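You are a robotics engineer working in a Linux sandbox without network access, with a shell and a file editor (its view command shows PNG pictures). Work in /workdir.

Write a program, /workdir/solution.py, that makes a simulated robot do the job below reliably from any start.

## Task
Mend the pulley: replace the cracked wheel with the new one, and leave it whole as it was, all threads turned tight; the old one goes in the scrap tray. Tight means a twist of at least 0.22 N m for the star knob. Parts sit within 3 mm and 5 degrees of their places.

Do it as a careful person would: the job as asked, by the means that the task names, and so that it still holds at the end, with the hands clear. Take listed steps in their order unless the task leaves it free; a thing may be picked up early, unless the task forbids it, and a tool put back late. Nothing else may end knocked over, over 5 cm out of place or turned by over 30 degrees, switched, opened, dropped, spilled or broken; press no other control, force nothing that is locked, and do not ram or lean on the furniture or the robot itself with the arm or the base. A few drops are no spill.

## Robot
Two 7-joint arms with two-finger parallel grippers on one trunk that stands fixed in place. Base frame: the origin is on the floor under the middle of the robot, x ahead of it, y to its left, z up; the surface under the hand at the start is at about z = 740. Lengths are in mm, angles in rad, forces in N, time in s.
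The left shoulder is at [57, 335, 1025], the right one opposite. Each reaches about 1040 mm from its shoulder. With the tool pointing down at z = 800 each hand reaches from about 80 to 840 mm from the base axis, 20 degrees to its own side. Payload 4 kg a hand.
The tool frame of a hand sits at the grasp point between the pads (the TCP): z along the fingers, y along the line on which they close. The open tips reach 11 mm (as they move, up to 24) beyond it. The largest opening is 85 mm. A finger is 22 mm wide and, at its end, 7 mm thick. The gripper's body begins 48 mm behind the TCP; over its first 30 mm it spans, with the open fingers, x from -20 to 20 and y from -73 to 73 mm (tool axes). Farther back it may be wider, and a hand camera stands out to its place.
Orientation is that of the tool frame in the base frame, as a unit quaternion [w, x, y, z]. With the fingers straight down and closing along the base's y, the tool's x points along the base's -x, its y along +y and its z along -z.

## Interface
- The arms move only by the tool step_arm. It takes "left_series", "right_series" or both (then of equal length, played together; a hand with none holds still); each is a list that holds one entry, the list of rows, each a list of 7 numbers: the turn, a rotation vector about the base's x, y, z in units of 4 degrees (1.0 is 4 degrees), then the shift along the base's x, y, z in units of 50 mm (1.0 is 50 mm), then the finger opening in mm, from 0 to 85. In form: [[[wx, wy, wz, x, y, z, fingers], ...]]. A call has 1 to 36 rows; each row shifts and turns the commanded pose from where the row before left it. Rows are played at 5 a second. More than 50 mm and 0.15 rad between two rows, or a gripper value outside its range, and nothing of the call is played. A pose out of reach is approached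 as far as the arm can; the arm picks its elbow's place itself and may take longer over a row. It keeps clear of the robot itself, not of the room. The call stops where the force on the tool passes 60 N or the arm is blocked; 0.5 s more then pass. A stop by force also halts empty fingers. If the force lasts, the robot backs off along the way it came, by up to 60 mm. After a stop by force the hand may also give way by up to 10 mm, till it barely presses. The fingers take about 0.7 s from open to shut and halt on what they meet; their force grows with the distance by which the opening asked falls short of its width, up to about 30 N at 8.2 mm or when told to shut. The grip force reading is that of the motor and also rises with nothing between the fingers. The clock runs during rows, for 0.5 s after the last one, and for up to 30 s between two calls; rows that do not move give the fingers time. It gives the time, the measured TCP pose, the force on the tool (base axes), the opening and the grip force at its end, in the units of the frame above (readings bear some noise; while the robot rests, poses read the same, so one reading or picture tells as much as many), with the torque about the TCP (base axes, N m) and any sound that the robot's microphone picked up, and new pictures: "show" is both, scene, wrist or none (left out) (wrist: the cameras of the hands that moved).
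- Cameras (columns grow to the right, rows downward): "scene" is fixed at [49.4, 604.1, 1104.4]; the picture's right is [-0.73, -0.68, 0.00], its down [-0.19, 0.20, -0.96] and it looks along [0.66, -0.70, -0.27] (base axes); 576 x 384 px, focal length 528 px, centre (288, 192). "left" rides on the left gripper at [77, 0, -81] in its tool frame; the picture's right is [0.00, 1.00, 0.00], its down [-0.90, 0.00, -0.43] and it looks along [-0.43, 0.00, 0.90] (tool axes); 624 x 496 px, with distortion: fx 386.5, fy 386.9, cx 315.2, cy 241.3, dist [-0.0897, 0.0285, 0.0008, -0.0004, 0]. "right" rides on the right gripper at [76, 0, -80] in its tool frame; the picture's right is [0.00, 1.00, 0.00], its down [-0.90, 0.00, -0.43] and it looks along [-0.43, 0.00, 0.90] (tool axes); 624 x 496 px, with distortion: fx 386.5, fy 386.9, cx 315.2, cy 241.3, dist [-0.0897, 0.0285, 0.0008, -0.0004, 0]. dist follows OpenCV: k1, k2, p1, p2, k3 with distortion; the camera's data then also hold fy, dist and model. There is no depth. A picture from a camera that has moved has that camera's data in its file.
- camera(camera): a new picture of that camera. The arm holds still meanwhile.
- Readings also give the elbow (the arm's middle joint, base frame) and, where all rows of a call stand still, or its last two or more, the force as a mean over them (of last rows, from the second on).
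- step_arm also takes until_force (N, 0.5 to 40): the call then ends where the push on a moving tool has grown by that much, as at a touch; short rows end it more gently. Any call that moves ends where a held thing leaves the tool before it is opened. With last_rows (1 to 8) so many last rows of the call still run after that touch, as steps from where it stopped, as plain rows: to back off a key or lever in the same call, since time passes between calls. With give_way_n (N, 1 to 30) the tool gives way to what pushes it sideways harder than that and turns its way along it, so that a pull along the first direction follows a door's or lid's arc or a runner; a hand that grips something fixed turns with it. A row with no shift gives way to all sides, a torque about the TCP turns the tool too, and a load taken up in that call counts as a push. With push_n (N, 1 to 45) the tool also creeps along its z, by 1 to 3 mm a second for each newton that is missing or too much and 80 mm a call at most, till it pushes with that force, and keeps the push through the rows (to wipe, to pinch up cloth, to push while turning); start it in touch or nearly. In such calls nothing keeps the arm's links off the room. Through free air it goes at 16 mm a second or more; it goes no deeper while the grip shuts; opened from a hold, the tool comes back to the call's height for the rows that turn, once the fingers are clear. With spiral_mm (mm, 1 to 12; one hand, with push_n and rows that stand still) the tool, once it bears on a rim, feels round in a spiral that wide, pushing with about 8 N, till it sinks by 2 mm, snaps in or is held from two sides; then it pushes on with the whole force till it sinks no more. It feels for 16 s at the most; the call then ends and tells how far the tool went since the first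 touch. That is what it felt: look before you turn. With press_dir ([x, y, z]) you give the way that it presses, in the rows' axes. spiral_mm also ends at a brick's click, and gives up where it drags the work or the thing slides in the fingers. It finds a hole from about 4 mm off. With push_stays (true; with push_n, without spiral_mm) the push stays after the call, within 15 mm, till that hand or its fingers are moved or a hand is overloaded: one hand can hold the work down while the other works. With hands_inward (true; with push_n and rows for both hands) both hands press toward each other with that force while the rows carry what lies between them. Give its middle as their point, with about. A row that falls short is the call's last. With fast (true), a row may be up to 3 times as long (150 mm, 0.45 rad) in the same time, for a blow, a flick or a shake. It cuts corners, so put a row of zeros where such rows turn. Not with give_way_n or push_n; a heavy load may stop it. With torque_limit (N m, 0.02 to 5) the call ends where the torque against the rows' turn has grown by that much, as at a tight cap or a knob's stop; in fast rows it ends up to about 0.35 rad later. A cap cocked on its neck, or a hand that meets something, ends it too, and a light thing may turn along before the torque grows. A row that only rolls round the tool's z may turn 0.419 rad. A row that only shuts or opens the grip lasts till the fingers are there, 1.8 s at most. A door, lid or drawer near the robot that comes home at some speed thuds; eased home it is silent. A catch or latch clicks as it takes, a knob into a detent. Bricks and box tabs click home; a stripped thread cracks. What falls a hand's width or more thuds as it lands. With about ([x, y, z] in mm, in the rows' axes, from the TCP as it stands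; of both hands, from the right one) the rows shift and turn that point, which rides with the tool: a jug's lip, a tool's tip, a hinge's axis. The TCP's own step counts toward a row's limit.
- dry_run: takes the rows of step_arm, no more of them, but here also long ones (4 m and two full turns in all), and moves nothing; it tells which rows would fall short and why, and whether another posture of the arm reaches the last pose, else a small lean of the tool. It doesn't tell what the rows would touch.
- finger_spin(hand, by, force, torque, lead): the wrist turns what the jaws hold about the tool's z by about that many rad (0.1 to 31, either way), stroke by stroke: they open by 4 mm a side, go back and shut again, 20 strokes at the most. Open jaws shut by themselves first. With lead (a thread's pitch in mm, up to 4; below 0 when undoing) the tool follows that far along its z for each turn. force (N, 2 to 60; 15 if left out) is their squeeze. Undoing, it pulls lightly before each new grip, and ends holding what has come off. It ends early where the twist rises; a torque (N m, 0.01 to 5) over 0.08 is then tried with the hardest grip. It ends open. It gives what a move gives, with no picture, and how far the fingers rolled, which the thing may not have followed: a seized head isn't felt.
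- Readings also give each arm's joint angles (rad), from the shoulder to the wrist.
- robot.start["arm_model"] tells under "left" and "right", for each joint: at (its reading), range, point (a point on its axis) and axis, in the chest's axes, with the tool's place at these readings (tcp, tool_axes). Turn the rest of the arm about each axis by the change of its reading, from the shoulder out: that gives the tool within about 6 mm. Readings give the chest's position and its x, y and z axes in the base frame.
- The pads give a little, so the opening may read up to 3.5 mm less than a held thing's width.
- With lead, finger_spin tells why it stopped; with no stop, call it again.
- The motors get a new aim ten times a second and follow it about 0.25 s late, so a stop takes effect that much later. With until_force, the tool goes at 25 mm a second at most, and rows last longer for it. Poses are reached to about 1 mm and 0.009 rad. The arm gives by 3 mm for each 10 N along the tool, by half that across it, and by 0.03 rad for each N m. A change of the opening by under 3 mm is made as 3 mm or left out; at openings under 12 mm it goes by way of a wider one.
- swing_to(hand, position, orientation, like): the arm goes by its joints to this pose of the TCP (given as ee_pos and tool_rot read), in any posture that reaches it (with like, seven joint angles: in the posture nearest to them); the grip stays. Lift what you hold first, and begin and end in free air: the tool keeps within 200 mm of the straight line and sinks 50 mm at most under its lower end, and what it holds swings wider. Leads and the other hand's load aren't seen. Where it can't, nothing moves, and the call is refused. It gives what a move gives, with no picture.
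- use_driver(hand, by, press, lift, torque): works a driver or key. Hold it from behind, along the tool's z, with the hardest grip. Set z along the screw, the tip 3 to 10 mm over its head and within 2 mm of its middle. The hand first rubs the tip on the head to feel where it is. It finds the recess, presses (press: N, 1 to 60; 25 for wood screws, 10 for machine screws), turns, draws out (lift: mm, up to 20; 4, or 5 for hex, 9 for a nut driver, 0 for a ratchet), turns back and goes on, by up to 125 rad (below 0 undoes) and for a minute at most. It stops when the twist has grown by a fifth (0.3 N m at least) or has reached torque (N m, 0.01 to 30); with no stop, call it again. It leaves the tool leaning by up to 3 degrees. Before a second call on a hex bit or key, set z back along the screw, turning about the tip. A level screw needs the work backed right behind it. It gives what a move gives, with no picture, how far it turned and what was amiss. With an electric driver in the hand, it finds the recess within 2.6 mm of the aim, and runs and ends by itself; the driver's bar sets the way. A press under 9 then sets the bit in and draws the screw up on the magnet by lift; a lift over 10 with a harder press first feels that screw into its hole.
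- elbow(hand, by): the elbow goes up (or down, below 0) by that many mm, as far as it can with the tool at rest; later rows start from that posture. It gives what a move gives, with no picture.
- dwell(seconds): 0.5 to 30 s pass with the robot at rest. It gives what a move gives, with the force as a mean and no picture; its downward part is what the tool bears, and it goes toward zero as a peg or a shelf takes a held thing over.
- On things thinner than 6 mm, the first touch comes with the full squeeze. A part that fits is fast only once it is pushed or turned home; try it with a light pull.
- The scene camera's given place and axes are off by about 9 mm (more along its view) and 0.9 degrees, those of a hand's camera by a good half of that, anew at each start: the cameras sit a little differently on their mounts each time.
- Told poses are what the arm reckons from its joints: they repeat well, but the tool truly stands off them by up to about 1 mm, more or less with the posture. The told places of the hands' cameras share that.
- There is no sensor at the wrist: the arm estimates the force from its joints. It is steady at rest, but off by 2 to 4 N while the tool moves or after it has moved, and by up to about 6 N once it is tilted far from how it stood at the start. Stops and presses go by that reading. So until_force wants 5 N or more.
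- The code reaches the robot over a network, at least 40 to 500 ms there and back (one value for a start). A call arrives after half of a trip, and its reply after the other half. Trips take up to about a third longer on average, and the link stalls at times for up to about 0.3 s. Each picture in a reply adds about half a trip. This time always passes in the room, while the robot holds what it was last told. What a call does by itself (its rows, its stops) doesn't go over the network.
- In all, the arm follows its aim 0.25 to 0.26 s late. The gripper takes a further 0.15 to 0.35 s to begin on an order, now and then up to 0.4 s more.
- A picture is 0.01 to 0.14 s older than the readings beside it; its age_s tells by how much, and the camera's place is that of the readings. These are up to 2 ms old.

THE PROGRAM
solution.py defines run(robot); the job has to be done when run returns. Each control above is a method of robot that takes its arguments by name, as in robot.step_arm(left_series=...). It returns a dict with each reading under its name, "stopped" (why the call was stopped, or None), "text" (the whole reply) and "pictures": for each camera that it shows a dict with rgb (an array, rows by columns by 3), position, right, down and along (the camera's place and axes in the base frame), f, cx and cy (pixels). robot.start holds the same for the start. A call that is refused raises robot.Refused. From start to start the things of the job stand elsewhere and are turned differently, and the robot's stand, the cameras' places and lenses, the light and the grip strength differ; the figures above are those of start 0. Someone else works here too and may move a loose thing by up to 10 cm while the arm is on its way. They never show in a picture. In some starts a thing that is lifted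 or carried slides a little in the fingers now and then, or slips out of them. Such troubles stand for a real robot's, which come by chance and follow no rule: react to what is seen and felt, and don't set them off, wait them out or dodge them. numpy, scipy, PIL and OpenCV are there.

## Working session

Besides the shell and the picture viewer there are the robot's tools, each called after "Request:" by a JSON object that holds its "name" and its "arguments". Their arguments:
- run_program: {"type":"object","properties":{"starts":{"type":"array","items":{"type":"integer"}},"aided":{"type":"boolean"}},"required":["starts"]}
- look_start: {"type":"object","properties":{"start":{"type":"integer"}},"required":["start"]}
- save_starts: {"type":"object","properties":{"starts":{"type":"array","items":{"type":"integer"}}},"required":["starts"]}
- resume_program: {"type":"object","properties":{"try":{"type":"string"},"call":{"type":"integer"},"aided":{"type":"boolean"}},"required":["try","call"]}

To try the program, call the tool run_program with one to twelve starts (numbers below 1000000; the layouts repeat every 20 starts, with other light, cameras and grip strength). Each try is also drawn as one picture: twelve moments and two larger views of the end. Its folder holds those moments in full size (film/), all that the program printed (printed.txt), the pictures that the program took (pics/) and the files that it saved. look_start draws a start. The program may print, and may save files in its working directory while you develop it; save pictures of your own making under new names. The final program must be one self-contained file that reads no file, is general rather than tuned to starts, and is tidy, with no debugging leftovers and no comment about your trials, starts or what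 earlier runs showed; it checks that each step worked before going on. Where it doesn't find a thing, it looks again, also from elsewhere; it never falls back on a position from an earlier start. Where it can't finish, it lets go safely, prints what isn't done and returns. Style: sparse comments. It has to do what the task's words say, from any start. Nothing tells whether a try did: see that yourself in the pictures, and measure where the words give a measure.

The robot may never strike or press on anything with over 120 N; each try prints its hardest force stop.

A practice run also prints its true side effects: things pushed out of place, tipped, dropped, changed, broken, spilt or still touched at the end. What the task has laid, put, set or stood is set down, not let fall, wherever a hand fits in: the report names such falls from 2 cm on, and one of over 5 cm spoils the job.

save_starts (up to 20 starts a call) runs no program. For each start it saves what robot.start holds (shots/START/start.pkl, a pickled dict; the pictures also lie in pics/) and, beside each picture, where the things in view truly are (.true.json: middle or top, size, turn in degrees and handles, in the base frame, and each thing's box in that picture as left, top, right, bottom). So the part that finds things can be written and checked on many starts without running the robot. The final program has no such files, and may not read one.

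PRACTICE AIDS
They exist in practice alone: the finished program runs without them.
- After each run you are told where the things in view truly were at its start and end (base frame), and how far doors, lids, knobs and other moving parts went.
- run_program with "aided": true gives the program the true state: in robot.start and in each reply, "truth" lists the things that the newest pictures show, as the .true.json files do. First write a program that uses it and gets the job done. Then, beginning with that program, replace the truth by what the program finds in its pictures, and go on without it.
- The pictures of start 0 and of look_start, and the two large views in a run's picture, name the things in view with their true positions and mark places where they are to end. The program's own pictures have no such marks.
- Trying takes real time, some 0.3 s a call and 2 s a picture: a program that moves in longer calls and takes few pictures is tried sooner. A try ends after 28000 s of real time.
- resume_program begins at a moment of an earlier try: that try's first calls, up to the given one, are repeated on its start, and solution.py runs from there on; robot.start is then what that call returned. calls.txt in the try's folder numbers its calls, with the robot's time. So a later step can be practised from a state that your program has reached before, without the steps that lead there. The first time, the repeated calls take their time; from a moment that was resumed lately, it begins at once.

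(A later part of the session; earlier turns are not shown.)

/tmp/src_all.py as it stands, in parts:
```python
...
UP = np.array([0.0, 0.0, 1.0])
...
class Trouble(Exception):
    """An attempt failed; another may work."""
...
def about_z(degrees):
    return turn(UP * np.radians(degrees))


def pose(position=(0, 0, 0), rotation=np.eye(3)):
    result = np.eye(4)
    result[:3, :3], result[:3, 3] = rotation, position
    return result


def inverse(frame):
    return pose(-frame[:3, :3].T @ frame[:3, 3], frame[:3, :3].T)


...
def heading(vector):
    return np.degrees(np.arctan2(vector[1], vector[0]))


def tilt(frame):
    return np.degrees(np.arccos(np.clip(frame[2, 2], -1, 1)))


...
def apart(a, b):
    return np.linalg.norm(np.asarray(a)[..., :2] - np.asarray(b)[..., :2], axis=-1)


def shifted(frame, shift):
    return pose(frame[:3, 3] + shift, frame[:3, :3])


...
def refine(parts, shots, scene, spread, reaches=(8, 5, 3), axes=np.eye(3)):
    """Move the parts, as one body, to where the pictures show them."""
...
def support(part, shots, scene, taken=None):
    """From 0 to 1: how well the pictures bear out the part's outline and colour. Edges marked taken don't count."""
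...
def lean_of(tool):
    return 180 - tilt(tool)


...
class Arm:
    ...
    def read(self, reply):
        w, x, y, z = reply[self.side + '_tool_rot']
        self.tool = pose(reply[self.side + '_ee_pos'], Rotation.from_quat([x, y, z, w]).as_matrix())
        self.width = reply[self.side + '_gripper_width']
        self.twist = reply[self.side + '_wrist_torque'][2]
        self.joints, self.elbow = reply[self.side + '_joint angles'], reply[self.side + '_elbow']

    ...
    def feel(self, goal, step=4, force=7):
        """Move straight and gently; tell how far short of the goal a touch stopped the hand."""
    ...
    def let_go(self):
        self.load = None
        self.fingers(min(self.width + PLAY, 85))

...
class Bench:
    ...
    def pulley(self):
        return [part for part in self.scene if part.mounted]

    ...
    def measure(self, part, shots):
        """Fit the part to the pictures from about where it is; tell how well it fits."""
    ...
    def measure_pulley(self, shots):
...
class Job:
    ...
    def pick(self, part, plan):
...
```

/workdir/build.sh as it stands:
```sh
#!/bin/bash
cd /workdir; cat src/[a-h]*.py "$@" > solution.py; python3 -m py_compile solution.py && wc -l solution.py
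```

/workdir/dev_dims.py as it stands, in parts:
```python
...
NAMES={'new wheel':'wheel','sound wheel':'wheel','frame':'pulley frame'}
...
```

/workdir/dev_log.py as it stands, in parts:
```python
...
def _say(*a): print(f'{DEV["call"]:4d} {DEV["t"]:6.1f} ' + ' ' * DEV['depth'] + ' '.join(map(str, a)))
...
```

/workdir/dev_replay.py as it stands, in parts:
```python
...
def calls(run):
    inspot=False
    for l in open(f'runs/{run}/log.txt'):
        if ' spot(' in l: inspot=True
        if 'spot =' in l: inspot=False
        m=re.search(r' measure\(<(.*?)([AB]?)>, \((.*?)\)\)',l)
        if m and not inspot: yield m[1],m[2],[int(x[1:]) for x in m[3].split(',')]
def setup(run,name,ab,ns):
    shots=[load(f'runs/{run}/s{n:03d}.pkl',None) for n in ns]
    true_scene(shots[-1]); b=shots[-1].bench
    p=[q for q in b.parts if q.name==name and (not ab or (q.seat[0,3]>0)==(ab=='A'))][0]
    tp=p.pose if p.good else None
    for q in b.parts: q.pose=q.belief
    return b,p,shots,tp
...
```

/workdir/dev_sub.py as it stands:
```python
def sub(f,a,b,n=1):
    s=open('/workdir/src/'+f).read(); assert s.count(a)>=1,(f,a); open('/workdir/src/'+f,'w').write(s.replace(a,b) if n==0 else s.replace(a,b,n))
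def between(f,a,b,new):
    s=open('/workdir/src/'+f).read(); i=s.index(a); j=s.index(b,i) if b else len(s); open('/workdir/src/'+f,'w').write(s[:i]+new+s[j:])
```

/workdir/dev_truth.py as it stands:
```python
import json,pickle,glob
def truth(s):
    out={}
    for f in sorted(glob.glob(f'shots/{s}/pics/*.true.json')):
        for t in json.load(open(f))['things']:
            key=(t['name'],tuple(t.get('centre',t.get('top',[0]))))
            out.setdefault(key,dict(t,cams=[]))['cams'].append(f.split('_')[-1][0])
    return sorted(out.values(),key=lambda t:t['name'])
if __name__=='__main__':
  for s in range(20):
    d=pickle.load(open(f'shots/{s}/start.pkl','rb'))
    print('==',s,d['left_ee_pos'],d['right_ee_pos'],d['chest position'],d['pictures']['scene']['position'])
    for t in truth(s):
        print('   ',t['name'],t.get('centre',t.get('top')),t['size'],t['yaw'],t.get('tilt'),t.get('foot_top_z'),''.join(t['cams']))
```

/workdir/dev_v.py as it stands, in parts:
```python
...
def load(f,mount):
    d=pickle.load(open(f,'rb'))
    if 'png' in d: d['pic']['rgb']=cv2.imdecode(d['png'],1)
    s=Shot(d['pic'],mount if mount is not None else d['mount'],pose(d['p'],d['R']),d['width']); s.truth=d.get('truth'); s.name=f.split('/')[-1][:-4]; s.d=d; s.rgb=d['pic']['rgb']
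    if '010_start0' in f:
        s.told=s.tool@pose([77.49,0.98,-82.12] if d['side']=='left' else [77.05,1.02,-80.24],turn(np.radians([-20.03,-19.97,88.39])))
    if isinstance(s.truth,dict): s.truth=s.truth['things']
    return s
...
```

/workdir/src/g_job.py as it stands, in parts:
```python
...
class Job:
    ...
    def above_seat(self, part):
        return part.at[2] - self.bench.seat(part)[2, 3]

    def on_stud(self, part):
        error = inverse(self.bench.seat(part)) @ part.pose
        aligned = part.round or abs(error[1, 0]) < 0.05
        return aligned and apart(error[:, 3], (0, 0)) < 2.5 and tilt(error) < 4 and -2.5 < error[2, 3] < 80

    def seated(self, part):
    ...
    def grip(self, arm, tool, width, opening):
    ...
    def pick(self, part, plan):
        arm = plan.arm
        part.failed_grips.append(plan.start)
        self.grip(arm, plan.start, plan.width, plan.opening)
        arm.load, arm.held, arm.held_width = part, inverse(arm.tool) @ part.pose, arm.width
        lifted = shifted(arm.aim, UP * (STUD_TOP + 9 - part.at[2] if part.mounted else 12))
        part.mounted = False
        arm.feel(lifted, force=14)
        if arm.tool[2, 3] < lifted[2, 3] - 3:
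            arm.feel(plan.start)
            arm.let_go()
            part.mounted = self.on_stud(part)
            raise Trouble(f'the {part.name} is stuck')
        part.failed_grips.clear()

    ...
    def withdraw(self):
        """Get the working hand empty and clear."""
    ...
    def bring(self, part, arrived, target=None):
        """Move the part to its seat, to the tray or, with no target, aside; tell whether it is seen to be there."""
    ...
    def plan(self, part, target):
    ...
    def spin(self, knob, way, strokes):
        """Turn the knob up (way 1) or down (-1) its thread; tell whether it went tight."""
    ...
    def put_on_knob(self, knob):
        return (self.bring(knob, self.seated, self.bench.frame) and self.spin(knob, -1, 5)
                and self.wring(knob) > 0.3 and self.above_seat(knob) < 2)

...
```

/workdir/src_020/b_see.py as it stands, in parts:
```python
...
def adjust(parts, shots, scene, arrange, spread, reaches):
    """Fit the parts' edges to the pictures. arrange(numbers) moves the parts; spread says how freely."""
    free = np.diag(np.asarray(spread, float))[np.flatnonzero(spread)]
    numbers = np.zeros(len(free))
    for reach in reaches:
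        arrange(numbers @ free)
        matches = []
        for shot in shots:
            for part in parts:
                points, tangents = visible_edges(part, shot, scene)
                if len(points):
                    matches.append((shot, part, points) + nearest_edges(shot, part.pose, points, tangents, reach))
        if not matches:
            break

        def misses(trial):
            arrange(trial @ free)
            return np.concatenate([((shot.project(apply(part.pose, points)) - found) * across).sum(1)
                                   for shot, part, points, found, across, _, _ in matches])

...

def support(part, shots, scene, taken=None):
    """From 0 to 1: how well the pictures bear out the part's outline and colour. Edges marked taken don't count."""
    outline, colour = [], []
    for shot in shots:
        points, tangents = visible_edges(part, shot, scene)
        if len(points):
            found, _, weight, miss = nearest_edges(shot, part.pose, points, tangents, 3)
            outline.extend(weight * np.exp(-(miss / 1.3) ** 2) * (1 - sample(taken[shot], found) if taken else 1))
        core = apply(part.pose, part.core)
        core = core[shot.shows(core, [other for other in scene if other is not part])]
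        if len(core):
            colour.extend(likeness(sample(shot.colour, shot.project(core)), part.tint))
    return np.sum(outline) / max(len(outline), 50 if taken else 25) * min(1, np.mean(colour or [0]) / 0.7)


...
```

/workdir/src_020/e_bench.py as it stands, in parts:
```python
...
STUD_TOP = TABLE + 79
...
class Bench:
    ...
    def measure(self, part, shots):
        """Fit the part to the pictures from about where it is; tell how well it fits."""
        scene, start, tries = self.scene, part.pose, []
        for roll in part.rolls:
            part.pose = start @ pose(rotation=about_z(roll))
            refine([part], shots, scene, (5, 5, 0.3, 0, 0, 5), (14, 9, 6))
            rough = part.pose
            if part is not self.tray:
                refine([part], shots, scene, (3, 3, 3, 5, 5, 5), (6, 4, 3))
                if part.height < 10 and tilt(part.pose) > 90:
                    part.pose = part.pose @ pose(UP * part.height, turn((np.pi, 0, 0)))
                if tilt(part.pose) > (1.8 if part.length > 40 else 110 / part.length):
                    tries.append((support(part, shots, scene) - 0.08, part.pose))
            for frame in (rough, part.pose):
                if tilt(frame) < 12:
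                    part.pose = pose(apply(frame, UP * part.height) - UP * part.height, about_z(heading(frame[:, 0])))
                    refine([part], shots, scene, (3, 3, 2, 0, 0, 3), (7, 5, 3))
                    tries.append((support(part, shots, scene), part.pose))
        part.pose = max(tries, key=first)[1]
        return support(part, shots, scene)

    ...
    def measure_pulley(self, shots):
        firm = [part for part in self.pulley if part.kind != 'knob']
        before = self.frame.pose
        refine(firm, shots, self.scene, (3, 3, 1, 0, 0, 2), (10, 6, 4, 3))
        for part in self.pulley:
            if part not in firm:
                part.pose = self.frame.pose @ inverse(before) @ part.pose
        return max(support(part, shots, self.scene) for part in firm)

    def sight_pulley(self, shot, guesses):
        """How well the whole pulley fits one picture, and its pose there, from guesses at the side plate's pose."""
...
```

View /workdir/view/a.png

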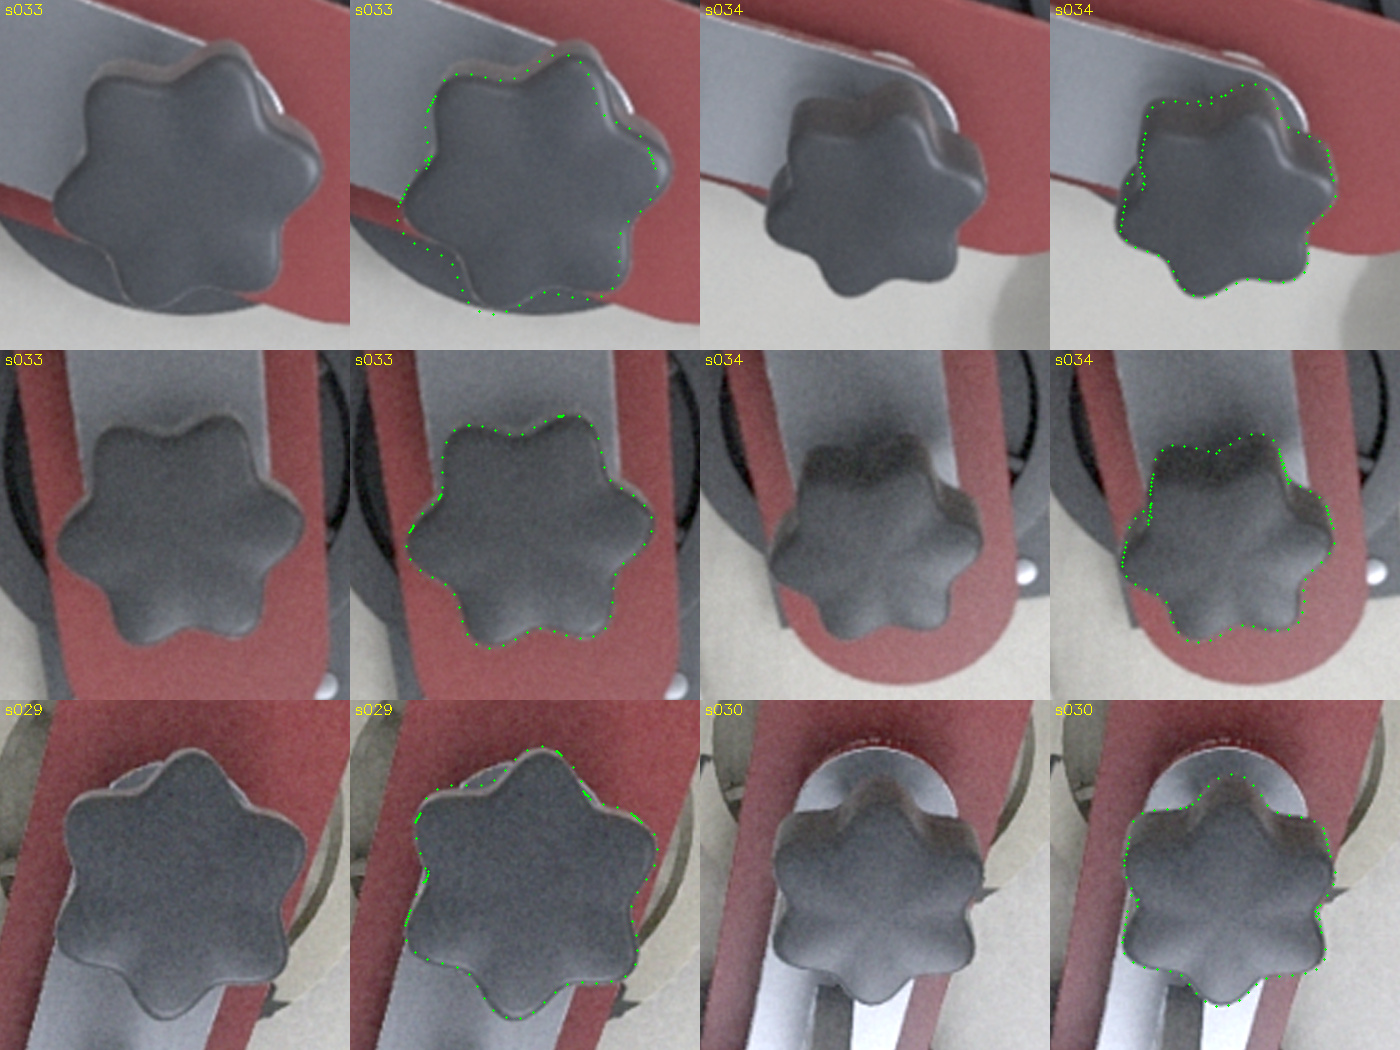

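```bash
cd /workdir; cat > /tmp/v2.py <<'E'
exec(open('dev_replay.py').read().split("if __name__")[0])
ims=[]
for run,ns in [('026_start115',[33,34]),('026_start115',[39,40]),('026_start115',[65,66]),('026_start115',[67,68]),('026_start336',[33,34]),('026_start115',[29,30])]:
    b,p,shots,tp=setup(run,'star knob','B' if ns[0]>=33 else 'A',ns)
    p.mounted=False; f0=b.measure_pulley(shots); base=[q.pose for q in b.parts]
    print(run,ns,'both %.2f'%f0,b.frame.at,heading(b.frame.pose[:,0]),'side',shots[0].d['side'])
    firm=[q for q in b.pulley if q.kind!='knob']
    for s in shots:
        for q,ps in zip(b.parts,base): q.pose=ps
        refine(firm,[s],b.scene,(3,3,0,0,0,2),(10,6,4,3))
        seat=b.seat(p)[:3,3]
        t=[t for t in s.truth if t['name']=='star knob']; t=min(t,key=lambda t:np.linalg.norm(seat-t['centre']))
        best=[]
        for roll in (0,20,40):
            p.pose=pose((*seat[:2],t['foot_top_z'][0]),about_z(roll)); refine([p],[s],b.scene,(3,3,0,0,0,5),(14,9,6,4,3)); best.append((support(p,[s],b.scene),p.at))
        f,at=max(best,key=first)
        print('   ',s.name,'tool',s.tool[:3,3],'lean %.1f'%lean_of(s.tool),'seat',seat,'h%.1f'%heading(b.frame.pose[:,0]),'sup',['%.2f'%support(q,[s],b.scene) for q in (b.plate,b.hanger)],'knob %.2f'%f,at,'true',t['centre'])
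E
python3 /tmp/v2.py
```

```text
026_start115 [33, 34] both 0.57 [694.08  -9.66 740.73] -91.12526915643087 side left
    s033 tool [744.2  60.8 874.2] lean 5.5 seat [694.95  49.74 807.73] h-91.1 sup ['0.68', '0.54'] knob 0.51 [694.76  49.8  807.  ] true [695.0, 48.0, 819.0]
    s034 tool [695.4  46.8 873.7] lean 0.3 seat [695.52  47.97 807.73] h-91.1 sup ['0.63', '0.36'] knob 0.73 [695.5   48.28 807.  ] true [695.0, 48.0, 819.0]
026_start115 [39, 40] both 0.61 [694.    -9.43 740.64] -91.12416141651074 side left
    s039 tool [746.4  64.4 870.7] lean 5.4 seat [694.96  49.84 807.64] h-91.1 sup ['0.69', '0.55'] knob 0.59 [694.69  49.9  807.  ] true [695.0, 48.0, 819.0]
    s040 tool [697.8  49.8 871.1] lean 0.4 seat [695.34  48.16 807.64] h-91.1 sup ['0.60', '0.36'] knob 0.73 [695.28  48.53 807.  ] true [695.0, 48.0, 819.0]
026_start115 [65, 66] both 0.56 [693.89  -9.19 741.15] -90.72857996430615 side left
    s065 tool [723.5  89.5 878.6] lean 0.4 seat [694.41  49.12 808.15] h-91.2 sup ['0.77', '0.70'] knob 0.60 [694.43  49.81 811.  ] true [695.0, 48.0, 823.0]
    s066 tool [695.6  48.8 878.6] lean 0.2 seat [695.25  48.33 808.15] h-91.1 sup ['0.59', '0.45'] knob 0.71 [695.54  48.92 811.  ] true [695.0, 48.0, 823.0]
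026_start115 [67, 68] both 0.58 [694.44  -9.08 740.36] -91.01461438604399 side left
    s067 tool [682.5   1.1 879.1] lean 0.2 seat [695.76  48.82 807.36] h-90.9 sup ['0.72', '0.57'] knob 0.57 [695.89  48.89 811.  ] true [695.0, 49.0, 823.0]
    s068 tool [694.5  49.2 878.5] lean 0.4 seat [694.98  49.46 807.36] h-90.9 sup ['0.74', '0.57'] knob 0.52 [694.99  48.99 811.  ] true [695.0, 49.0, 823.0]
026_start336 [33, 34] both 0.69 [544.71  39.17 740.25] -90.24578763624366 side right
    s033 tool [553.6 146.9 874.1] lean 0.1 seat [544.68  97.1  807.25] h-90.5 sup ['0.86', '0.65'] knob 0.64 [544.56  96.75 807.  ] true [545.0, 97.0, 819.0]
    s034 tool [546.3  97.5 873.7] lean 0.2 seat [545.31  97.23 807.25] h-90.5 sup ['0.75', '0.64'] knob 0.65 [545.27  96.96 807.  ] true [545.0, 97.0, 819.0]
026_start115 [29, 30] both 0.74 [696.16 -10.94 740.17] -90.23551413813688 side right
    s029 tool [686.5 -19.5 883.9] lean 0.1 seat [695.83 -69.01 807.17] h-90.3 sup ['0.68', '0.65'] knob 0.59 [695.99 -69.42 816.  ] true [695.0, -69.0, 828.0]
    s030 tool [696.3 -68.6 883.6] lean 0.2 seat [696.06 -68.71 807.17] h-90.2 sup ['0.51', '0.65'] knob 0.65 [696.   -69.49 816.  ] true [695.0, -69.0, 828.0]
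```

```bash
cd /workdir; for d in runs/*; do n=$(ls $d/*.pkl 2>/dev/null | wc -l); if [ $n -gt 0 ]; then echo -n "$(basename $d):$n "; fi; done; echo; df -h /workdir | tail -1
```

```text
002_start0:9 003_start0:2 004_start0:4 005_start0:2 006_start0:43 007_start0:30 008_start1:18 008_start11:18 008_start15:18 008_start16:21 008_start17:21 008_start2:21 008_start7:21 008_start8:21 009_start0:4 009_start2:4 009_start4:4 009_start7:4 011_start11:147 011_start12:192 011_start15:143 011_start16:151 011_start17:141 011_start2:69 011_start3:141 011_start4:141 011_start5:141 011_start6:159 011_start7:141 011_start9:149 012_start20:113 012_start21:323 012_start22:111 012_start23:55 012_start24:341 012_start26:205 012_start27:237 012_start28:157 012_start30:232 012_start33:151 012_start35:154 012_start36:243 014_start20:132 014_start21:289 014_start22:183 014_start23:246 014_start24:211 014_start26:235 014_start27:75 014_start30:133 014_start31:71 014_start35:245 014_start36:203 014_start37:196 016_start40:152 016_start41:142 016_start42:158 016_start46:151 016_start47:147 016_start51:156 016_start52:155 016_start55:151 016_start56:143 016_start57:147 016_start58:145 019_start44:245 019_start60:236 019_start61:232 019_start62:143 019_start63:238 019_start66:107 019_start67:243 019_start71:77 019_start72:175 019_start75:180 019_start76:170 019_start77:250 021_start206:151 021_start217:163 022_start80:67 022_start81:98 022_start82:87 022_start83:99 022_start86:118 022_start87:83 022_start89:78 022_start91:75 022_start92:99 022_start95:70 022_start96:73 022_start97:125 023_start100:180 023_start101:91 023_start102:99 023_start107:135 023_start109:180 023_start112:227 023_start115:122 023_start97:152 024_start100:120 024_start112:154 024_start121:94 024_start122:99 024_start126:95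 024_start127:77 024_start129:75 024_start97:105 026_start101:51 026_start109:51 026_start115:163 026_start336:135 
/dev/vda        252G   11G   71G  14% /
```

```bash
cd /workdir; cp -r src src_025; cat > dev_replay2.py <<'E'
# usage: dev_replay2.py out.pkl runs...   replays every inspection of a part that truly sits on a stud
exec(open('dev_replay.py').read().split("if __name__")[0])
res=[]
for run in sys.argv[2:]:
    run=run.split('/')[-1]
    for name,ab,ns in calls(run):
        if len(ns)!=2: continue
        try: b,p,shots,tp=setup(run,name,ab,ns)
        except Exception as e: continue
        if p.pose is None or not apart(p.at,b.frame.at)<73 or not shots[-1].truth: continue
        tr=shots[-1].truth
        ts=[t for t in tr if t['name']==NAMES.get(name,name)]; fs=[t for t in tr if t['name']=='pulley frame']
        if not ts or not fs: continue
        t=min(ts,key=lambda t:np.linalg.norm(p.middle-t['centre']))
        if np.linalg.norm(p.middle-t['centre'])>9 or t['tilt']>1 or apart(t['centre'],b.seat(p)[:,3])>3: continue
        p.mounted=False; f0=b.measure_pulley(shots); f=b.measure(p,shots)
        e=inverse(b.seat(p))@p.pose
        res.append(dict(run=run,name=name,ns=ns,f0=f0,f=f,xy=np.hypot(*e[:2,3]),z=e[2,3]-(t['foot_top_z'][0]-740-p.seat[2,3]),zabs=p.at[2]-t['foot_top_z'][0],abs=float(apart(p.at,t['centre'])),tilt=tilt(e)))
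pickle.dump(res,open(sys.argv[1],'wb'))
E
cat > dev_rep_show.py <<'E'
import pickle,sys,numpy as np
for tag in sys.argv[1:]:
    res=sum((pickle.load(open(f'/tmp/{tag}{k}.pkl','rb')) for k in (1,2)),[])
    print('==',tag)
    for name in sorted({r['name'] for r in res}):
        rs=[r for r in res if r['name']==name]; g=lambda k:np.array([r[k] for r in rs])
        print('%-14s n%4d f min %.2f p2 %.2f med %.2f | xy med %.1f p98 %.1f max %.1f | z %+.1f sd %.2f [%+.1f %+.1f] | zabs sd %.2f | abs p98 %.1f | tilted %d'%(name,len(rs),g('f').min(),np.percentile(g('f'),2),np.median(g('f')),np.median(g('xy')),np.percentile(g('xy'),98),g('xy').max(),g('z').mean(),g('z').std(),g('z').min(),g('z').max(),g('zabs').std(),np.percentile(g('abs'),98),(g('tilt')>1).sum()))
E
cat > dev_rep.sh <<'E'
#!/bin/bash
cd /workdir; export OMP_NUM_THREADS=1 OPENBLAS_NUM_THREADS=1
python3 dev_replay2.py /tmp/${1}1.pkl runs/016_* runs/022_* runs/026_* runs/021_* & sleep 2
python3 dev_replay2.py /tmp/${1}2.pkl runs/019_* runs/023_* runs/024_*; wait
E
chmod +x dev_rep.sh; time ./dev_rep.sh base; python3 dev_rep_show.py base
```

```text
== base
cracked wheel  n  20 f min 0.51 p2 0.51 med 0.61 | xy med 0.2 p98 0.8 max 1.0 | z +0.6 sd 0.23 [+0.1 +1.0] | zabs sd 0.13 | abs p98 1.3 | tilted 0
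hanger         n  93 f min 0.52 p2 0.61 med 0.74 | xy med 0.4 p98 0.9 max 1.0 | z +0.2 sd 0.42 [-0.8 +1.5] | zabs sd 0.38 | abs p98 1.5 | tilted 0
new wheel      n  18 f min 0.66 p2 0.66 med 0.71 | xy med 0.4 p98 0.8 max 0.9 | z +0.3 sd 0.32 [-0.5 +0.9] | zabs sd 0.17 | abs p98 1.2 | tilted 0
side plate     n  42 f min 0.60 p2 0.61 med 0.73 | xy med 0.7 p98 1.3 max 1.3 | z -0.6 sd 0.46 [-1.3 +0.4] | zabs sd 0.37 | abs p98 1.8 | tilted 0
spacer         n  83 f min 0.68 p2 0.71 med 0.84 | xy med 0.4 p98 1.1 max 1.3 | z +0.4 sd 0.41 [-0.7 +1.6] | zabs sd 0.38 | abs p98 1.4 | tilted 0
star knob      n 897 f min 0.37 p2 0.46 med 0.62 | xy med 0.4 p98 2.7 max 4.3 | z -0.1 sd 0.71 [-3.7 +2.4] | zabs sd 0.62 | abs p98 2.8 | tilted 29
thrust ring    n  37 f min 0.53 p2 0.54 med 0.62 | xy med 0.3 p98 0.8 max 0.8 | z -0.1 sd 0.60 [-1.1 +1.1] | zabs sd 0.52 | abs p98 1.4 | tilted 0
real	5m25.897s
user	9m41.657s
sys	0m3.481s
```

```bash
cd /workdir; python3 - <<'E'
import pickle
res=sum((pickle.load(open(f'/tmp/base{k}.pkl','rb')) for k in (1,2)),[])
print(' | '.join('%s %s f%.2f xy%.1f z%+.1f t%.1f'%(r['run'][:3]+r['run'][9:],r['ns'][0],r['f'],r['xy'],r['z'],r['tilt']) for r in res if r['tilt']>1 or r['xy']>1.8 or abs(r['z'])>1.8))
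exec(open('dev_sub.py').read())
sub('e_bench.py','''        return max(support(part, shots, self.scene) for part in firm)

    def sight''','''        for shot in shots:
            register(shot, firm, self.scene)
        return max(support(part, shots, self.scene) for part in firm)

    def sight''')
sub('b_see.py','''def support(part''','''def register(shot, parts, scene):
    """Shift the picture's camera to agree with the parts: the arm's error changes with its posture."""
    told = shot.told

    def arrange(numbers):
        shot.told = shifted(told, numbers)

    adjust(parts, [shot], scene, arrange, (0.7, 0.7, 0), (6, 4, 3))


def support(part''')
E
time ./dev_rep.sh reg; python3 dev_rep_show.py reg;  python3 - <<'E'
import pickle
res=sum((pickle.load(open(f'/tmp/reg{k}.pkl','rb')) for k in (1,2)),[])
print(' | '.join('%s %s f%.2f xy%.1f z%+.1f t%.1f'%(r['run'][:3]+r['run'][9:],r['ns'][0],r['f'],r['xy'],r['z'],r['tilt']) for r in res if r['tilt']>1 or r['xy']>1.8 or abs(r['z'])>1.8))
E
```

```text
01641 139 f0.60 xy0.8 z+2.1 t0.0 | 026101 23 f0.61 xy0.6 z-1.8 t0.0 | 026115 33 f0.37 xy2.5 z-3.7 t0.0 | 026115 39 f0.40 xy2.2 z-3.3 t0.0 | 026115 45 f0.40 xy2.2 z-3.3 t0.0 | 026115 51 f0.41 xy2.4 z-3.5 t0.0 | 026115 61 f0.49 xy2.3 z-3.3 t0.0 | 026115 63 f0.43 xy1.9 z-2.9 t0.0 | 026115 71 f0.49 xy3.5 z-2.3 t8.3 | 026115 77 f0.52 xy4.2 z-2.6 t9.4 | 026115 83 f0.48 xy3.9 z-2.7 t9.3 | 026115 89 f0.51 xy3.9 z-2.6 t9.0 | 026115 95 f0.52 xy3.9 z-2.7 t8.8 | 026115 101 f0.56 xy3.6 z-2.4 t8.6 | 026115 107 f0.56 xy3.8 z-2.7 t8.5 | 026115 113 f0.49 xy4.3 z-2.6 t10.5 | 026115 119 f0.49 xy4.0 z-2.7 t9.6 | 026115 125 f0.50 xy4.2 z-3.0 t8.5 | 026115 137 f0.55 xy3.6 z-2.7 t7.9 | 026115 143 f0.55 xy3.8 z-2.6 t8.4 | 026115 155 f0.53 xy3.8 z-2.9 t8.4 | 026115 161 f0.58 xy3.6 z-2.5 t7.8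 | 026336 33 f0.66 xy2.6 z-1.4 t7.6 | 026336 39 f0.66 xy2.7 z-1.2 t7.8 | 026336 45 f0.72 xy2.3 z-1.0 t7.1 | 026336 51 f0.64 xy2.7 z-1.7 t7.5 | 026336 57 f0.66 xy2.5 z-1.2 t7.5 | 026336 63 f0.69 xy2.5 z-1.4 t7.3 | 026336 75 f0.63 xy2.7 z-1.4 t6.8 | 026336 81 f0.72 xy2.6 z-1.0 t7.1 | 026336 87 f0.70 xy2.4 z-1.2 t6.4 | 026336 99 f0.73 xy2.0 z-0.8 t6.4 | 026336 105 f0.71 xy2.7 z-1.6 t7.4 | 026336 111 f0.74 xy2.3 z-1.6 t6.4 | 026336 117 f0.66 xy2.5 z-1.7 t6.8 | 026336 123 f0.68 xy2.8 z-1.8 t7.5 | 01971 19 f0.55 xy0.8 z-2.0 t0.0 | 023115 48 f0.43 xy2.2 z-3.2 t0.0 | 023115 66 f0.46 xy1.7 z+2.4 t0.0 | 023115 72 f0.47 xy1.3 z-2.3 t0.0 | 023115 74 f0.46 xy1.9 z-3.2 t0.0 | 023115 109 f0.61 xy2.3 z-1.2 t7.1
== reg
cracked wheel  n  20 f min 0.51 p2 0.51 med 0.63 | xy med 0.3 p98 0.9 max 1.2 | z +0.5 sd 0.25 [-0.1 +1.0] | zabs sd 0.12 | abs p98 1.2 | tilted 0
hanger         n  93 f min 0.60 p2 0.69 med 0.77 | xy med 0.4 p98 0.9 max 0.9 | z +0.3 sd 0.40 [-0.8 +1.8] | zabs sd 0.34 | abs p98 1.5 | tilted 0
new wheel      n  18 f min 0.64 p2 0.66 med 0.72 | xy med 0.4 p98 0.8 max 0.9 | z +0.3 sd 0.32 [-0.5 +0.8] | zabs sd 0.13 | abs p98 1.2 | tilted 0
side plate     n  42 f min 0.65 p2 0.67 med 0.75 | xy med 0.7 p98 1.2 max 1.2 | z -0.6 sd 0.43 [-1.2 +0.4] | zabs sd 0.35 | abs p98 1.9 | tilted 0
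spacer         n  83 f min 0.77 p2 0.79 med 0.87 | xy med 0.5 p98 1.2 max 1.2 | z +0.4 sd 0.31 [-0.4 +1.3] | zabs sd 0.24 | abs p98 1.4 | tilted 0
star knob      n 897 f min 0.53 p2 0.56 med 0.64 | xy med 0.4 p98 1.5 max 3.5 | z -0.2 sd 0.54 [-3.0 +1.6] | zabs sd 0.44 | abs p98 2.0 | tilted 18
thrust ring    n  37 f min 0.52 p2 0.54 med 0.64 | xy med 0.3 p98 0.8 max 0.8 | z -0.1 sd 0.63 [-1.1 +1.4] | zabs sd 0.46 | abs p98 1.4 | tilted 0
01641 112 f0.72 xy0.8 z+1.8 t0.0 | 02281 19 f0.59 xy0.5 z-1.9 t0.0 | 026115 83 f0.64 xy3.4 z-3.0 t7.2 | 026115 89 f0.65 xy3.5 z-2.7 t7.5 | 026115 95 f0.68 xy3.3 z-2.6 t7.1 | 026115 119 f0.65 xy3.5 z-2.6 t7.5 | 026115 131 f0.69 xy3.0 z-2.3 t6.6 | 026115 137 f0.59 xy0.8 z-1.8 t0.0 | 026115 155 f0.56 xy0.8 z-1.9 t0.0 | 026336 39 f0.73 xy2.4 z-1.3 t6.7 | 026336 45 f0.74 xy2.2 z-1.2 t6.3 | 026336 51 f0.71 xy2.4 z-1.6 t6.6 | 026336 57 f0.72 xy2.3 z-1.3 t6.6 | 026336 63 f0.74 xy2.3 z-1.5 t6.5 | 026336 69 f0.76 xy2.1 z-1.1 t6.2 | 026336 81 f0.73 xy2.5 z-1.1 t7.0 | 026336 87 f0.72 xy2.5 z-1.2 t6.9 | 026336 93 f0.74 xy2.4 z-1.0 t6.7 | 026336 105 f0.73 xy2.4 z-1.4 t6.8 | 026336 111 f0.76 xy2.2 z-1.3 t6.4 | 026336 123 f0.76 xy2.4 z-1.4 t6.6 | 026336 129 f0.73 xy2.4 z-1.5 t6.7 | 01971 19 f0.53 xy0.9 z-2.6 t0.0
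real	5m27.486s
user	9m57.197s
sys	0m2.541s
```

```bash
cd /workdir; python3 - <<'E'
exec(open('dev_sub.py').read())
sub('e_bench.py','(1.8 if part.length > 40 else 110 / part.length)','(1.8 if part.length > 40 else 12)')
sub('g_job.py','''        return aligned and apart(error[:, 3], (0, 0)) < 2.5 and tilt(error) < 4 and -2.5 < error[2, 3] < 80
''','''        doubt = 2.5 if part.at[2] > STUD_TOP - 3 else 5
        return aligned and apart(error[:, 3], (0, 0)) < doubt and tilt(error) < 4 and -4.5 < error[2, 3] < 80
''')
between('g_job.py','        lifted = shifted(arm.aim, UP * (STUD_TOP + 9','        part.failed_grips.clear()','''        lifts = [shifted(arm.aim, UP * rise) for rise in (5, STUD_TOP + 9 - part.at[2] if part.mounted else 12)]
        part.mounted = False
        for lifted in lifts:
            arm.feel(lifted, force=14)
            if arm.tool[2, 3] < lifted[2, 3] - 2.3:
                arm.feel(plan.start)
                arm.let_go()
                part.mounted = self.on_stud(part)
                raise Trouble(f'the {part.name} is stuck')
''')
sub('g_job.py','self.above_seat(knob) < 2)','self.above_seat(knob) < 2.5)')
E
time ./dev_rep.sh t12; python3 dev_rep_show.py t12 | grep -E "==|knob";  python3 - <<'E'
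import pickle
res=sum((pickle.load(open(f'/tmp/t12{k}.pkl','rb')) for k in (1,2)),[])
print(' | '.join('%s %s f%.2f xy%.1f z%+.1f t%.1f'%(r['run'][:3]+r['run'][9:],r['ns'][0],r['f'],r['xy'],r['z'],r['tilt']) for r in res if r['tilt']>1 or r['xy']>1.6 or abs(r['z'])>1.8))
E
```

```text
== t12
star knob      n 897 f min 0.53 p2 0.56 med 0.64 | xy med 0.4 p98 0.9 max 1.4 | z -0.2 sd 0.50 [-2.6 +1.6] | zabs sd 0.41 | abs p98 1.7 | tilted 0
01641 112 f0.72 xy0.8 z+1.8 t0.0 | 02281 19 f0.59 xy0.5 z-1.9 t0.0 | 026115 137 f0.59 xy0.8 z-1.8 t0.0 | 026115 155 f0.56 xy0.8 z-1.9 t0.0 | 01971 19 f0.53 xy0.9 z-2.6 t0.0
real	5m29.786s
user	9m58.704s
sys	0m2.256s
```

```bash
cd /workdir; timeout 550 python3 dev_mock.py q 0 15 2>&1 | tail -8 | cut -c1-200; ./build.sh dev_log.py
```

```text
0 lllllllrllllllll sim 818 calls 411 stretch 721.7 wound 141 cpu 5
15 rlrlrrrrl9rrrlrlr sim 873 calls 419 stretch 729.2 wound 153 cpu 5
1740 solution.py
```

Request:
{"name": "run_program", "arguments": {"starts": [336,115,71,81], "aided": true}}

```text
start 336: the program ran to its end; ended at 1346 s after 759 calls; force stops 0; side effects: none; picture: runs/027_start336/film.png
truly, at the start (base frame, mm): side plate middle [545.0, 40.0, 796.0], turned -90.0 degrees; hanger middle [545.0, 40.0, 824.0], turned -90.0 degrees; wheel middle [545.0, 98.0, 764.0], turned -90.0 degrees; spacer middle [545.0, 98.0, 798.0], turned -90.0 degrees; wheel middle [403.0, 172.0, 756.0], turned 77.0 degrees; spacer middle [545.0, -18.0, 798.0], turned -90.0 degrees; star knob middle [545.0, 98.0, 819.0], turned -90.0 degrees; star knob middle [545.0, -18.0, 819.0], turned -90.0 degrees; cracked wheel middle [545.0, -18.0, 764.0], turned -90.0 degrees; scrap tray top [540.0, -250.0, 744.0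], turned -90.0 degrees; pulley frame middle [545.0, 40.0, 780.0], turned -90.0 degrees; leaflet middle [707.0, 117.0, 873.0], turned -89.0 degrees; scrap tray middle [540.0, -250.0, 757.0], turned -90.0 degrees; locking comb middle [460.0, 495.0, 763.0], turned 0.0 degrees
truly, at the end (base frame, mm): side plate middle [545.0, 41.0, 796.0], turned -90.0 degrees; hanger middle [545.0, 41.0, 824.0], turned -90.0 degrees; wheel middle [545.0, 99.0, 764.0], turned -90.0 degrees; wheel middle [545.0, -17.0, 764.0], turned 73.0 degrees; star knob middle [545.0, 99.0, 819.0], turned -128.0 degrees; star knob middle [544.0, -17.0, 818.0], turned 118.0 degrees; cracked wheel middle [541.0, -250.0, 760.0], turned -105.0 degrees; scrap tray top [540.0, -250.0, 744.0], turned -90.0 degrees; locking comb middle [460.0, 495.0, 763.0], turned 0.0 degrees; scrap tray middle [540.0, -250.0, 757.0], turned -90.0 degrees; leaflet middle [707.0, 117.0, 873.0], turned -89.0 degrees; pulley frame middle [545.0, 41.0, 780.0], turned -90.0 degrees

start 115: the program ran to its end; ended at 1540 s after 717 calls; force stops 0; side effects: none; picture: runs/027_start115/film.png
truly, at the start (base frame, mm): side plate middle [695.0, -10.0, 796.0], turned -90.0 degrees; hanger middle [695.0, -10.0, 824.0], turned -90.0 degrees; wheel middle [695.0, 48.0, 764.0], turned -90.0 degrees; spacer middle [695.0, 48.0, 798.0], turned -90.0 degrees; wheel middle [758.0, 176.0, 756.0], turned 172.0 degrees; star knob middle [695.0, 48.0, 819.0], turned -90.0 degrees; star knob middle [695.0, -68.0, 819.0], turned -90.0 degrees; cracked wheel middle [695.0, -68.0, 764.0], turned -90.0 degrees; scrap tray top [690.0, -300.0, 744.0], turned -90.0 degrees; scrap tray middle [690.0,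 -300.0, 757.0], turned -90.0 degrees; pulley frame middle [695.0, -10.0, 780.0], turned -90.0 degrees
truly, at the end (base frame, mm): side plate middle [695.0, -10.0, 796.0], turned -90.0 degrees; hanger middle [695.0, -10.0, 824.0], turned -91.0 degrees; wheel middle [696.0, 48.0, 764.0], turned -91.0 degrees; wheel middle [695.0, -68.0, 764.0], turned 152.0 degrees; star knob middle [696.0, 48.0, 819.0], turned -120.0 degrees; star knob middle [695.0, -68.0, 818.0], turned 121.0 degrees; cracked wheel middle [691.0, -300.0, 760.0], turned -90.0 degrees; scrap tray top [690.0, -300.0, 744.0], turned -90.0 degrees; locking comb middle [610.0, 445.0, 763.0], turned 0.0 degrees; scrap tray middle [690.0, -300.0, 757.0], turned -90.0 degrees

start 71: the program ran to its end; ended at 1500 s after 798 calls; force stops 0; side effects: none; picture: runs/027_start71/film.png
truly, at the start (base frame, mm): side plate middle [695.0, 140.0, 796.0], turned -90.0 degrees; hanger middle [695.0, 140.0, 824.0], turned -90.0 degrees; wheel middle [695.0, 198.0, 764.0], turned -90.0 degrees; spacer middle [695.0, 198.0, 798.0], turned -90.0 degrees; wheel middle [874.0, 371.0, 756.0], turned -82.0 degrees; spacer middle [695.0, 82.0, 798.0], turned -90.0 degrees; star knob middle [695.0, 198.0, 819.0], turned -90.0 degrees; star knob middle [695.0, 82.0, 819.0], turned -90.0 degrees; cracked wheel middle [695.0, 82.0, 764.0], turned -90.0 degrees; scrap tray top [690.0, -150.0, 744.0], turned -90.0 degrees; scrap tray middle [690.0, -150.0, 757.0], turned -90.0 degrees; pulley frame middle [695.0, 140.0, 780.0], turned -90.0 degrees; locking comb middle [610.0, 595.0, 763.0], turned 0.0 degrees
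truly, at the end (base frame, mm): side plate middle [695.0, 141.0, 796.0], turned -90.0 degrees; hanger middle [695.0, 141.0, 824.0], turned -90.0 degrees; wheel middle [695.0, 199.0, 764.0], turned -90.0 degrees; spacer middle [695.0, 199.0, 798.0], turned -90.0 degrees; wheel middle [695.0, 83.0, 764.0], turned -45.0 degrees; spacer middle [694.0, 83.0, 798.0], turned -74.0 degrees; star knob middle [695.0, 199.0, 819.0], turned -113.0 degrees; star knob middle [694.0, 83.0, 818.0], turned 124.0 degrees; cracked wheel middle [691.0, -152.0, 760.0], turned -11.0 degrees; locking comb middle [610.0, 595.0, 763.0], turned 0.0 degrees
Trying again: the fingers did not close on the part.

start 81: the program ran to its end; ended at 1304 s after 734 calls; force stops 0; side effects: none; picture: runs/027_start81/film.png
truly, at the start (base frame, mm): side plate middle [695.0, 140.0, 796.0], turned -90.0 degrees; hanger middle [695.0, 140.0, 824.0], turned -90.0 degrees; wheel middle [695.0, 198.0, 764.0], turned -90.0 degrees; spacer middle [695.0, 198.0, 798.0], turned -90.0 degrees; wheel middle [755.0, 421.0, 756.0], turned 42.0 degrees; spacer middle [695.0, 82.0, 798.0], turned -90.0 degrees; star knob middle [695.0, 198.0, 819.0], turned -90.0 degrees; star knob middle [695.0, 82.0, 819.0], turned -90.0 degrees; cracked wheel middle [695.0, 82.0, 764.0], turned -90.0 degrees; scrap tray top [690.0, -150.0, 744.0], turned -90.0 degrees; scrap tray middle [690.0, -150.0, 757.0], turned -90.0 degrees; locking comb middle [610.0, 595.0, 763.0], turned 0.0 degrees; pulley frame middle [695.0, 140.0, 780.0], turned -90.0 degrees
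truly, at the end (base frame, mm): side plate middle [695.0, 140.0, 796.0], turned -90.0 degrees; hanger middle [695.0, 140.0, 824.0], turned -90.0 degrees; wheel middle [695.0, 198.0, 764.0], turned -91.0 degrees; wheel middle [694.0, 82.0, 764.0], turned 53.0 degrees; star knob middle [695.0, 198.0, 819.0], turned -130.0 degrees; star knob middle [694.0, 82.0, 818.0], turned 121.0 degrees; cracked wheel middle [689.0, -149.0, 760.0], turned -117.0 degrees; scrap tray top [690.0, -150.0, 744.0], turned -90.0 degrees; locking comb middle [610.0, 595.0, 763.0], turned 0.0 degrees
```

```bash
cd /workdir; python3 - <<'E'
import re,glob
for f in sorted(glob.glob('runs/027_*/log.txt')):
    L=open(f).read().split('\n'); out=[]
    for i,l in enumerate(L):
        if ' pick(' in l:
            fs=[x for x in L[i+1:i+8] if 'feel(' in x][1:3]
            lag=[]
            for x in fs:
                m=re.search(r'feel\(\[\S+ \S+ (\S+) .*= \S+ \[\S+ \S+ (\S+)',x); lag.append(float(m[1])-float(m[2]))
            out.append(re.search('<(.*?)>',l)[1][-6:]+' '+'/'.join('%.1f'%v for v in lag))
    print(f,' | '.join(out))
E
grep -n -B8 -A12 "did not close" runs/027_start71/log.txt | cut -c1-200 | head -30; grep -h "wring =" runs/027_*/log.txt | awk '{print $NF}' | xargs
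```

```text
runs/027_start115/log.txt  knobA -0.4/-0.1 |  knobB -0.1/-0.7 | hanger -0.2/0.0 | pacerB -0.2/-0.2 | pacerA -0.1/-1.0 |  plate 0.6/-0.9 |  ringA -0.6/0.0 | wheelA -0.2/0.5 | wheelA -0.2/0.8 |  ringA -0.7/-0.2 |  plate 1.8/0.4 | pacerA 0.1/-0.2 | pacerB -0.5/0.5 | hanger 0.7/0.4 |  knobB 0.0/-0.4 |  knobA -1.1/-0.6
runs/027_start336/log.txt  knobA -0.4/-0.6 |  knobB 0.5/-0.6 | hanger 0.7/-0.3 | pacerB 0.1/-0.5 | pacerA 0.2/0.2 |  plate 1.6/-0.2 |  ringA -0.4/-0.5 | wheelA 0.9/0.3 | wheelA -0.4/-0.1 |  ringA 0.4/0.2 |  plate 1.1/0.8 | pacerA -0.1/-0.2 | pacerB 0.3/-0.3 | hanger 0.9/0.4 |  knobB 0.4/0.4 |  knobA 0.0/0.0
runs/027_start71/log.txt  knobA 0.8/0.5 |  knobB -0.3/-0.4 | hanger 1.2/0.0 | pacerB 0.4/-0.2 | pacerA 0.7/0.3 |  plate 1.6/-0.2 |  ringA 0.0/-1.1 | wheelA 2.0/0.9 | wheelA 1.3/-0.3 | wheelA 0.7/-0.2 |  ringA -0.3/0.0 |  plate 1.0/-0.5 | pacerA  | pacerA 0.1/0.8 | pacerB 0.1/-0.3 | hanger 0.8/-0.4 |  knobB 0.6/0.5 |  knobA 0.5/0.5
runs/027_start81/log.txt  knobA 0.6/-0.5 |  knobB -0.3/-0.5 | hanger 0.5/-0.3 | pacerB 0.8/0.0 | pacerA 0.3/-0.6 |  plate 1.5/0.5 |  ringA 0.6/-0.4 | wheelA -1.0/-0.2 | wheelA 0.9/0.0 |  ringA 1.0/0.3 |  plate 1.6/0.0 | pacerA -0.2/0.0 | pacerB 0.1/0.5 | hanger -0.3/-0.2 |  knobB -0.1/0.0 |  knobA 0.0/0.3
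230- 481  890.5 bring = True 
231- 481  890.5 bring(<spacerA>, seated, <frame>) rt 1430 cpu 28
232- 481  890.5  plan(<spacerA>, <frame>) = plan(left [550.9 -9.6 764.3 h75.6 t180.0] w110 -> [696.1 83.6 818.7 h90.1 t180.0] w111 True) 
233- 487  898.8  measure_pulley((#98,#99)) = 0.83 [696.4 141.6 739.4 h-89.9 t0.0] TRUE [695.0, 141.0, 780.0] h-90.0 t0 err [ 1.4  0.6 -1.1]
234- 493  906.2  measure(<spacerA>, (#100,#101)) = 0.74 [550.7 -9.6 739.5 h-106.1 t0.0] TRUE [550.0, -10.0, 744.0] h-89.0 t0 err [ 0.7  0.4 -0. ]
235- 493  906.2  plan(<spacerA>, <frame>) = plan(left [550.7 -9.6 764.5 h75.6 t180.0] w110 -> [696.5 83.6 818.5 h90.1 t180.0] w111 True) 
236- 493  906.2  pick(<spacerA>, plan(left [550.7 -9.6 764.5 h75.6 t180.0] w110 -> [696.5 83.6 818.5 h90.1 t180.0] w111 True)) rt 1443 cpu 29
237- 495  911.8   feel([550.7 -9.6 764.5 h75.6 t180.0]) = 0 [551.2 -9.4 763.7 h75.6 t179.9]
238:Trying again: the fingers did not close on the part.
239- 496  913.0 withdraw() rt 1448 cpu 29
240- 497  915.3 look_about([551.9  -8.9 890.2]) rt 1450 cpu 29
241- 509  934.3 look_about = (#102,#103,#104,#105) 
242- 509  934.3 AUDIT lost <spacerA> (#102,#103,#104,#105) [550.7 -9.6 739.5 h-106.1 t0.0] TRUE [637.0, 33.0, 744.0] h-85.0 t0 err [-86.3 -42.6  -0. ]
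243- 509  934.3 look_about([550.74  -9.58 739.5 ]) rt 1466 cpu 29
244- 521  952.0 look_about = (#106,#107,#108,#109) 
245- 521  952.0 spot(<spacerA>, (#106,#107,#108,#109), [550.74  -9.58 739.5 ], 240) rt 1481 cpu 29
246- 521  952.0  measure(<spacerA>, (#106,#107,#108,#109)) = 0.69 [637.3 33.7 739.5 h-5.2 t0.0] TRUE [637.0, 33.0, 744.0] h-85.0 t0 err [0.3 0.7 0. ]
247- 521  952.0  measure(<spacerA>, (#106,#107,#108,#109)) = 0.24 [523.0 75.3 740.4 h-3.7 t0.0] TRUE [637.0, 33.0, 744.0] h-85.0 t0 err [-114.    42.3    0.9]
248- 521  952.0  measure(<spacerA>, (#106,#107,#108,#109)) = 0.37 [522.4 197.7 738.0 h-0.5 t0.0] TRUE [550.0, 290.0, 744.0] h-90.0 t0 err [-27.6 -92.3  -1.5]
249- 521  952.0  measure(<spacerA>, (#106,#107,#108,#109)) = 0.33 [522.8 196.9 739.3 h-1.0 t0.0] TRUE [550.0, 290.0, 744.0] h-90.0 t0 err [-27.2 -93.1  -0.2]
250- 521  952.0  measure(<spacerA>, (#106,#107,#108,#109)) = 0.23 [522.9 75.4 740.1 h-1.3 t0.0] TRUE [637.0, 33.0, 744.0] h-85.0 t0 err [-114.1   42.4    0.6]
0.60 0.60 0.81 0.61 0.54 0.59 0.55 0.51
```

```bash
cd /workdir; python3 - <<'E'
exec(open('dev_sub.py').read())
between('g_job.py','    def pick(self','        part.failed_grips.clear()','''    def pick(self, part, plan):
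        """Take the part up. A knob first gets a short pull: one still on its thread would lift the pulley."""
        arm, rise = plan.arm, STUD_TOP + 9 - part.at[2] if part.mounted else 12
        part.failed_grips.append(plan.start)
        self.grip(arm, plan.start, plan.width, plan.opening)
        arm.load, arm.held, arm.held_width = part, inverse(arm.tool) @ part.pose, arm.width
        start, part.mounted = arm.aim, False
        for height, sag in [(5, 2), (rise, 3)] if part.kind == 'knob' else [(rise, 3)]:
            arm.feel(shifted(start, UP * height), force=14)
            if arm.tool[2, 3] < start[2, 3] + height - sag:
                arm.feel(start)
                arm.let_go()
                part.mounted = self.on_stud(part)
                raise Trouble(f'the {part.name} is stuck')
''')
E
cat > dev_stuck.py <<'E'

def _early(self, knob, strokes, loose):
    if strokes: self.spin(knob, 1, strokes)
    on = self.on_stud
    if loose: self.on_stud = lambda p: False
    try: self.bring(knob, self.laid_aside); _say('NOT STUCK'); print('NOT STUCK')
    except Trouble as t: _say('GOT', t); self.withdraw()
    self.on_stud = on; knob.mounted = True
    return True
def _steps2(self):
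    yield 'find', self.look_around
    for knob in self.bench.knobs:
        yield 'a', _early, self, knob, 2, True
        yield 'b', _early, self, knob, 4, False
        yield 'c', self.take_off_knob, knob
Job.steps = _steps2
E
./build.sh dev_log.py dev_stuck.py
```

```text
1756 solution.py
```

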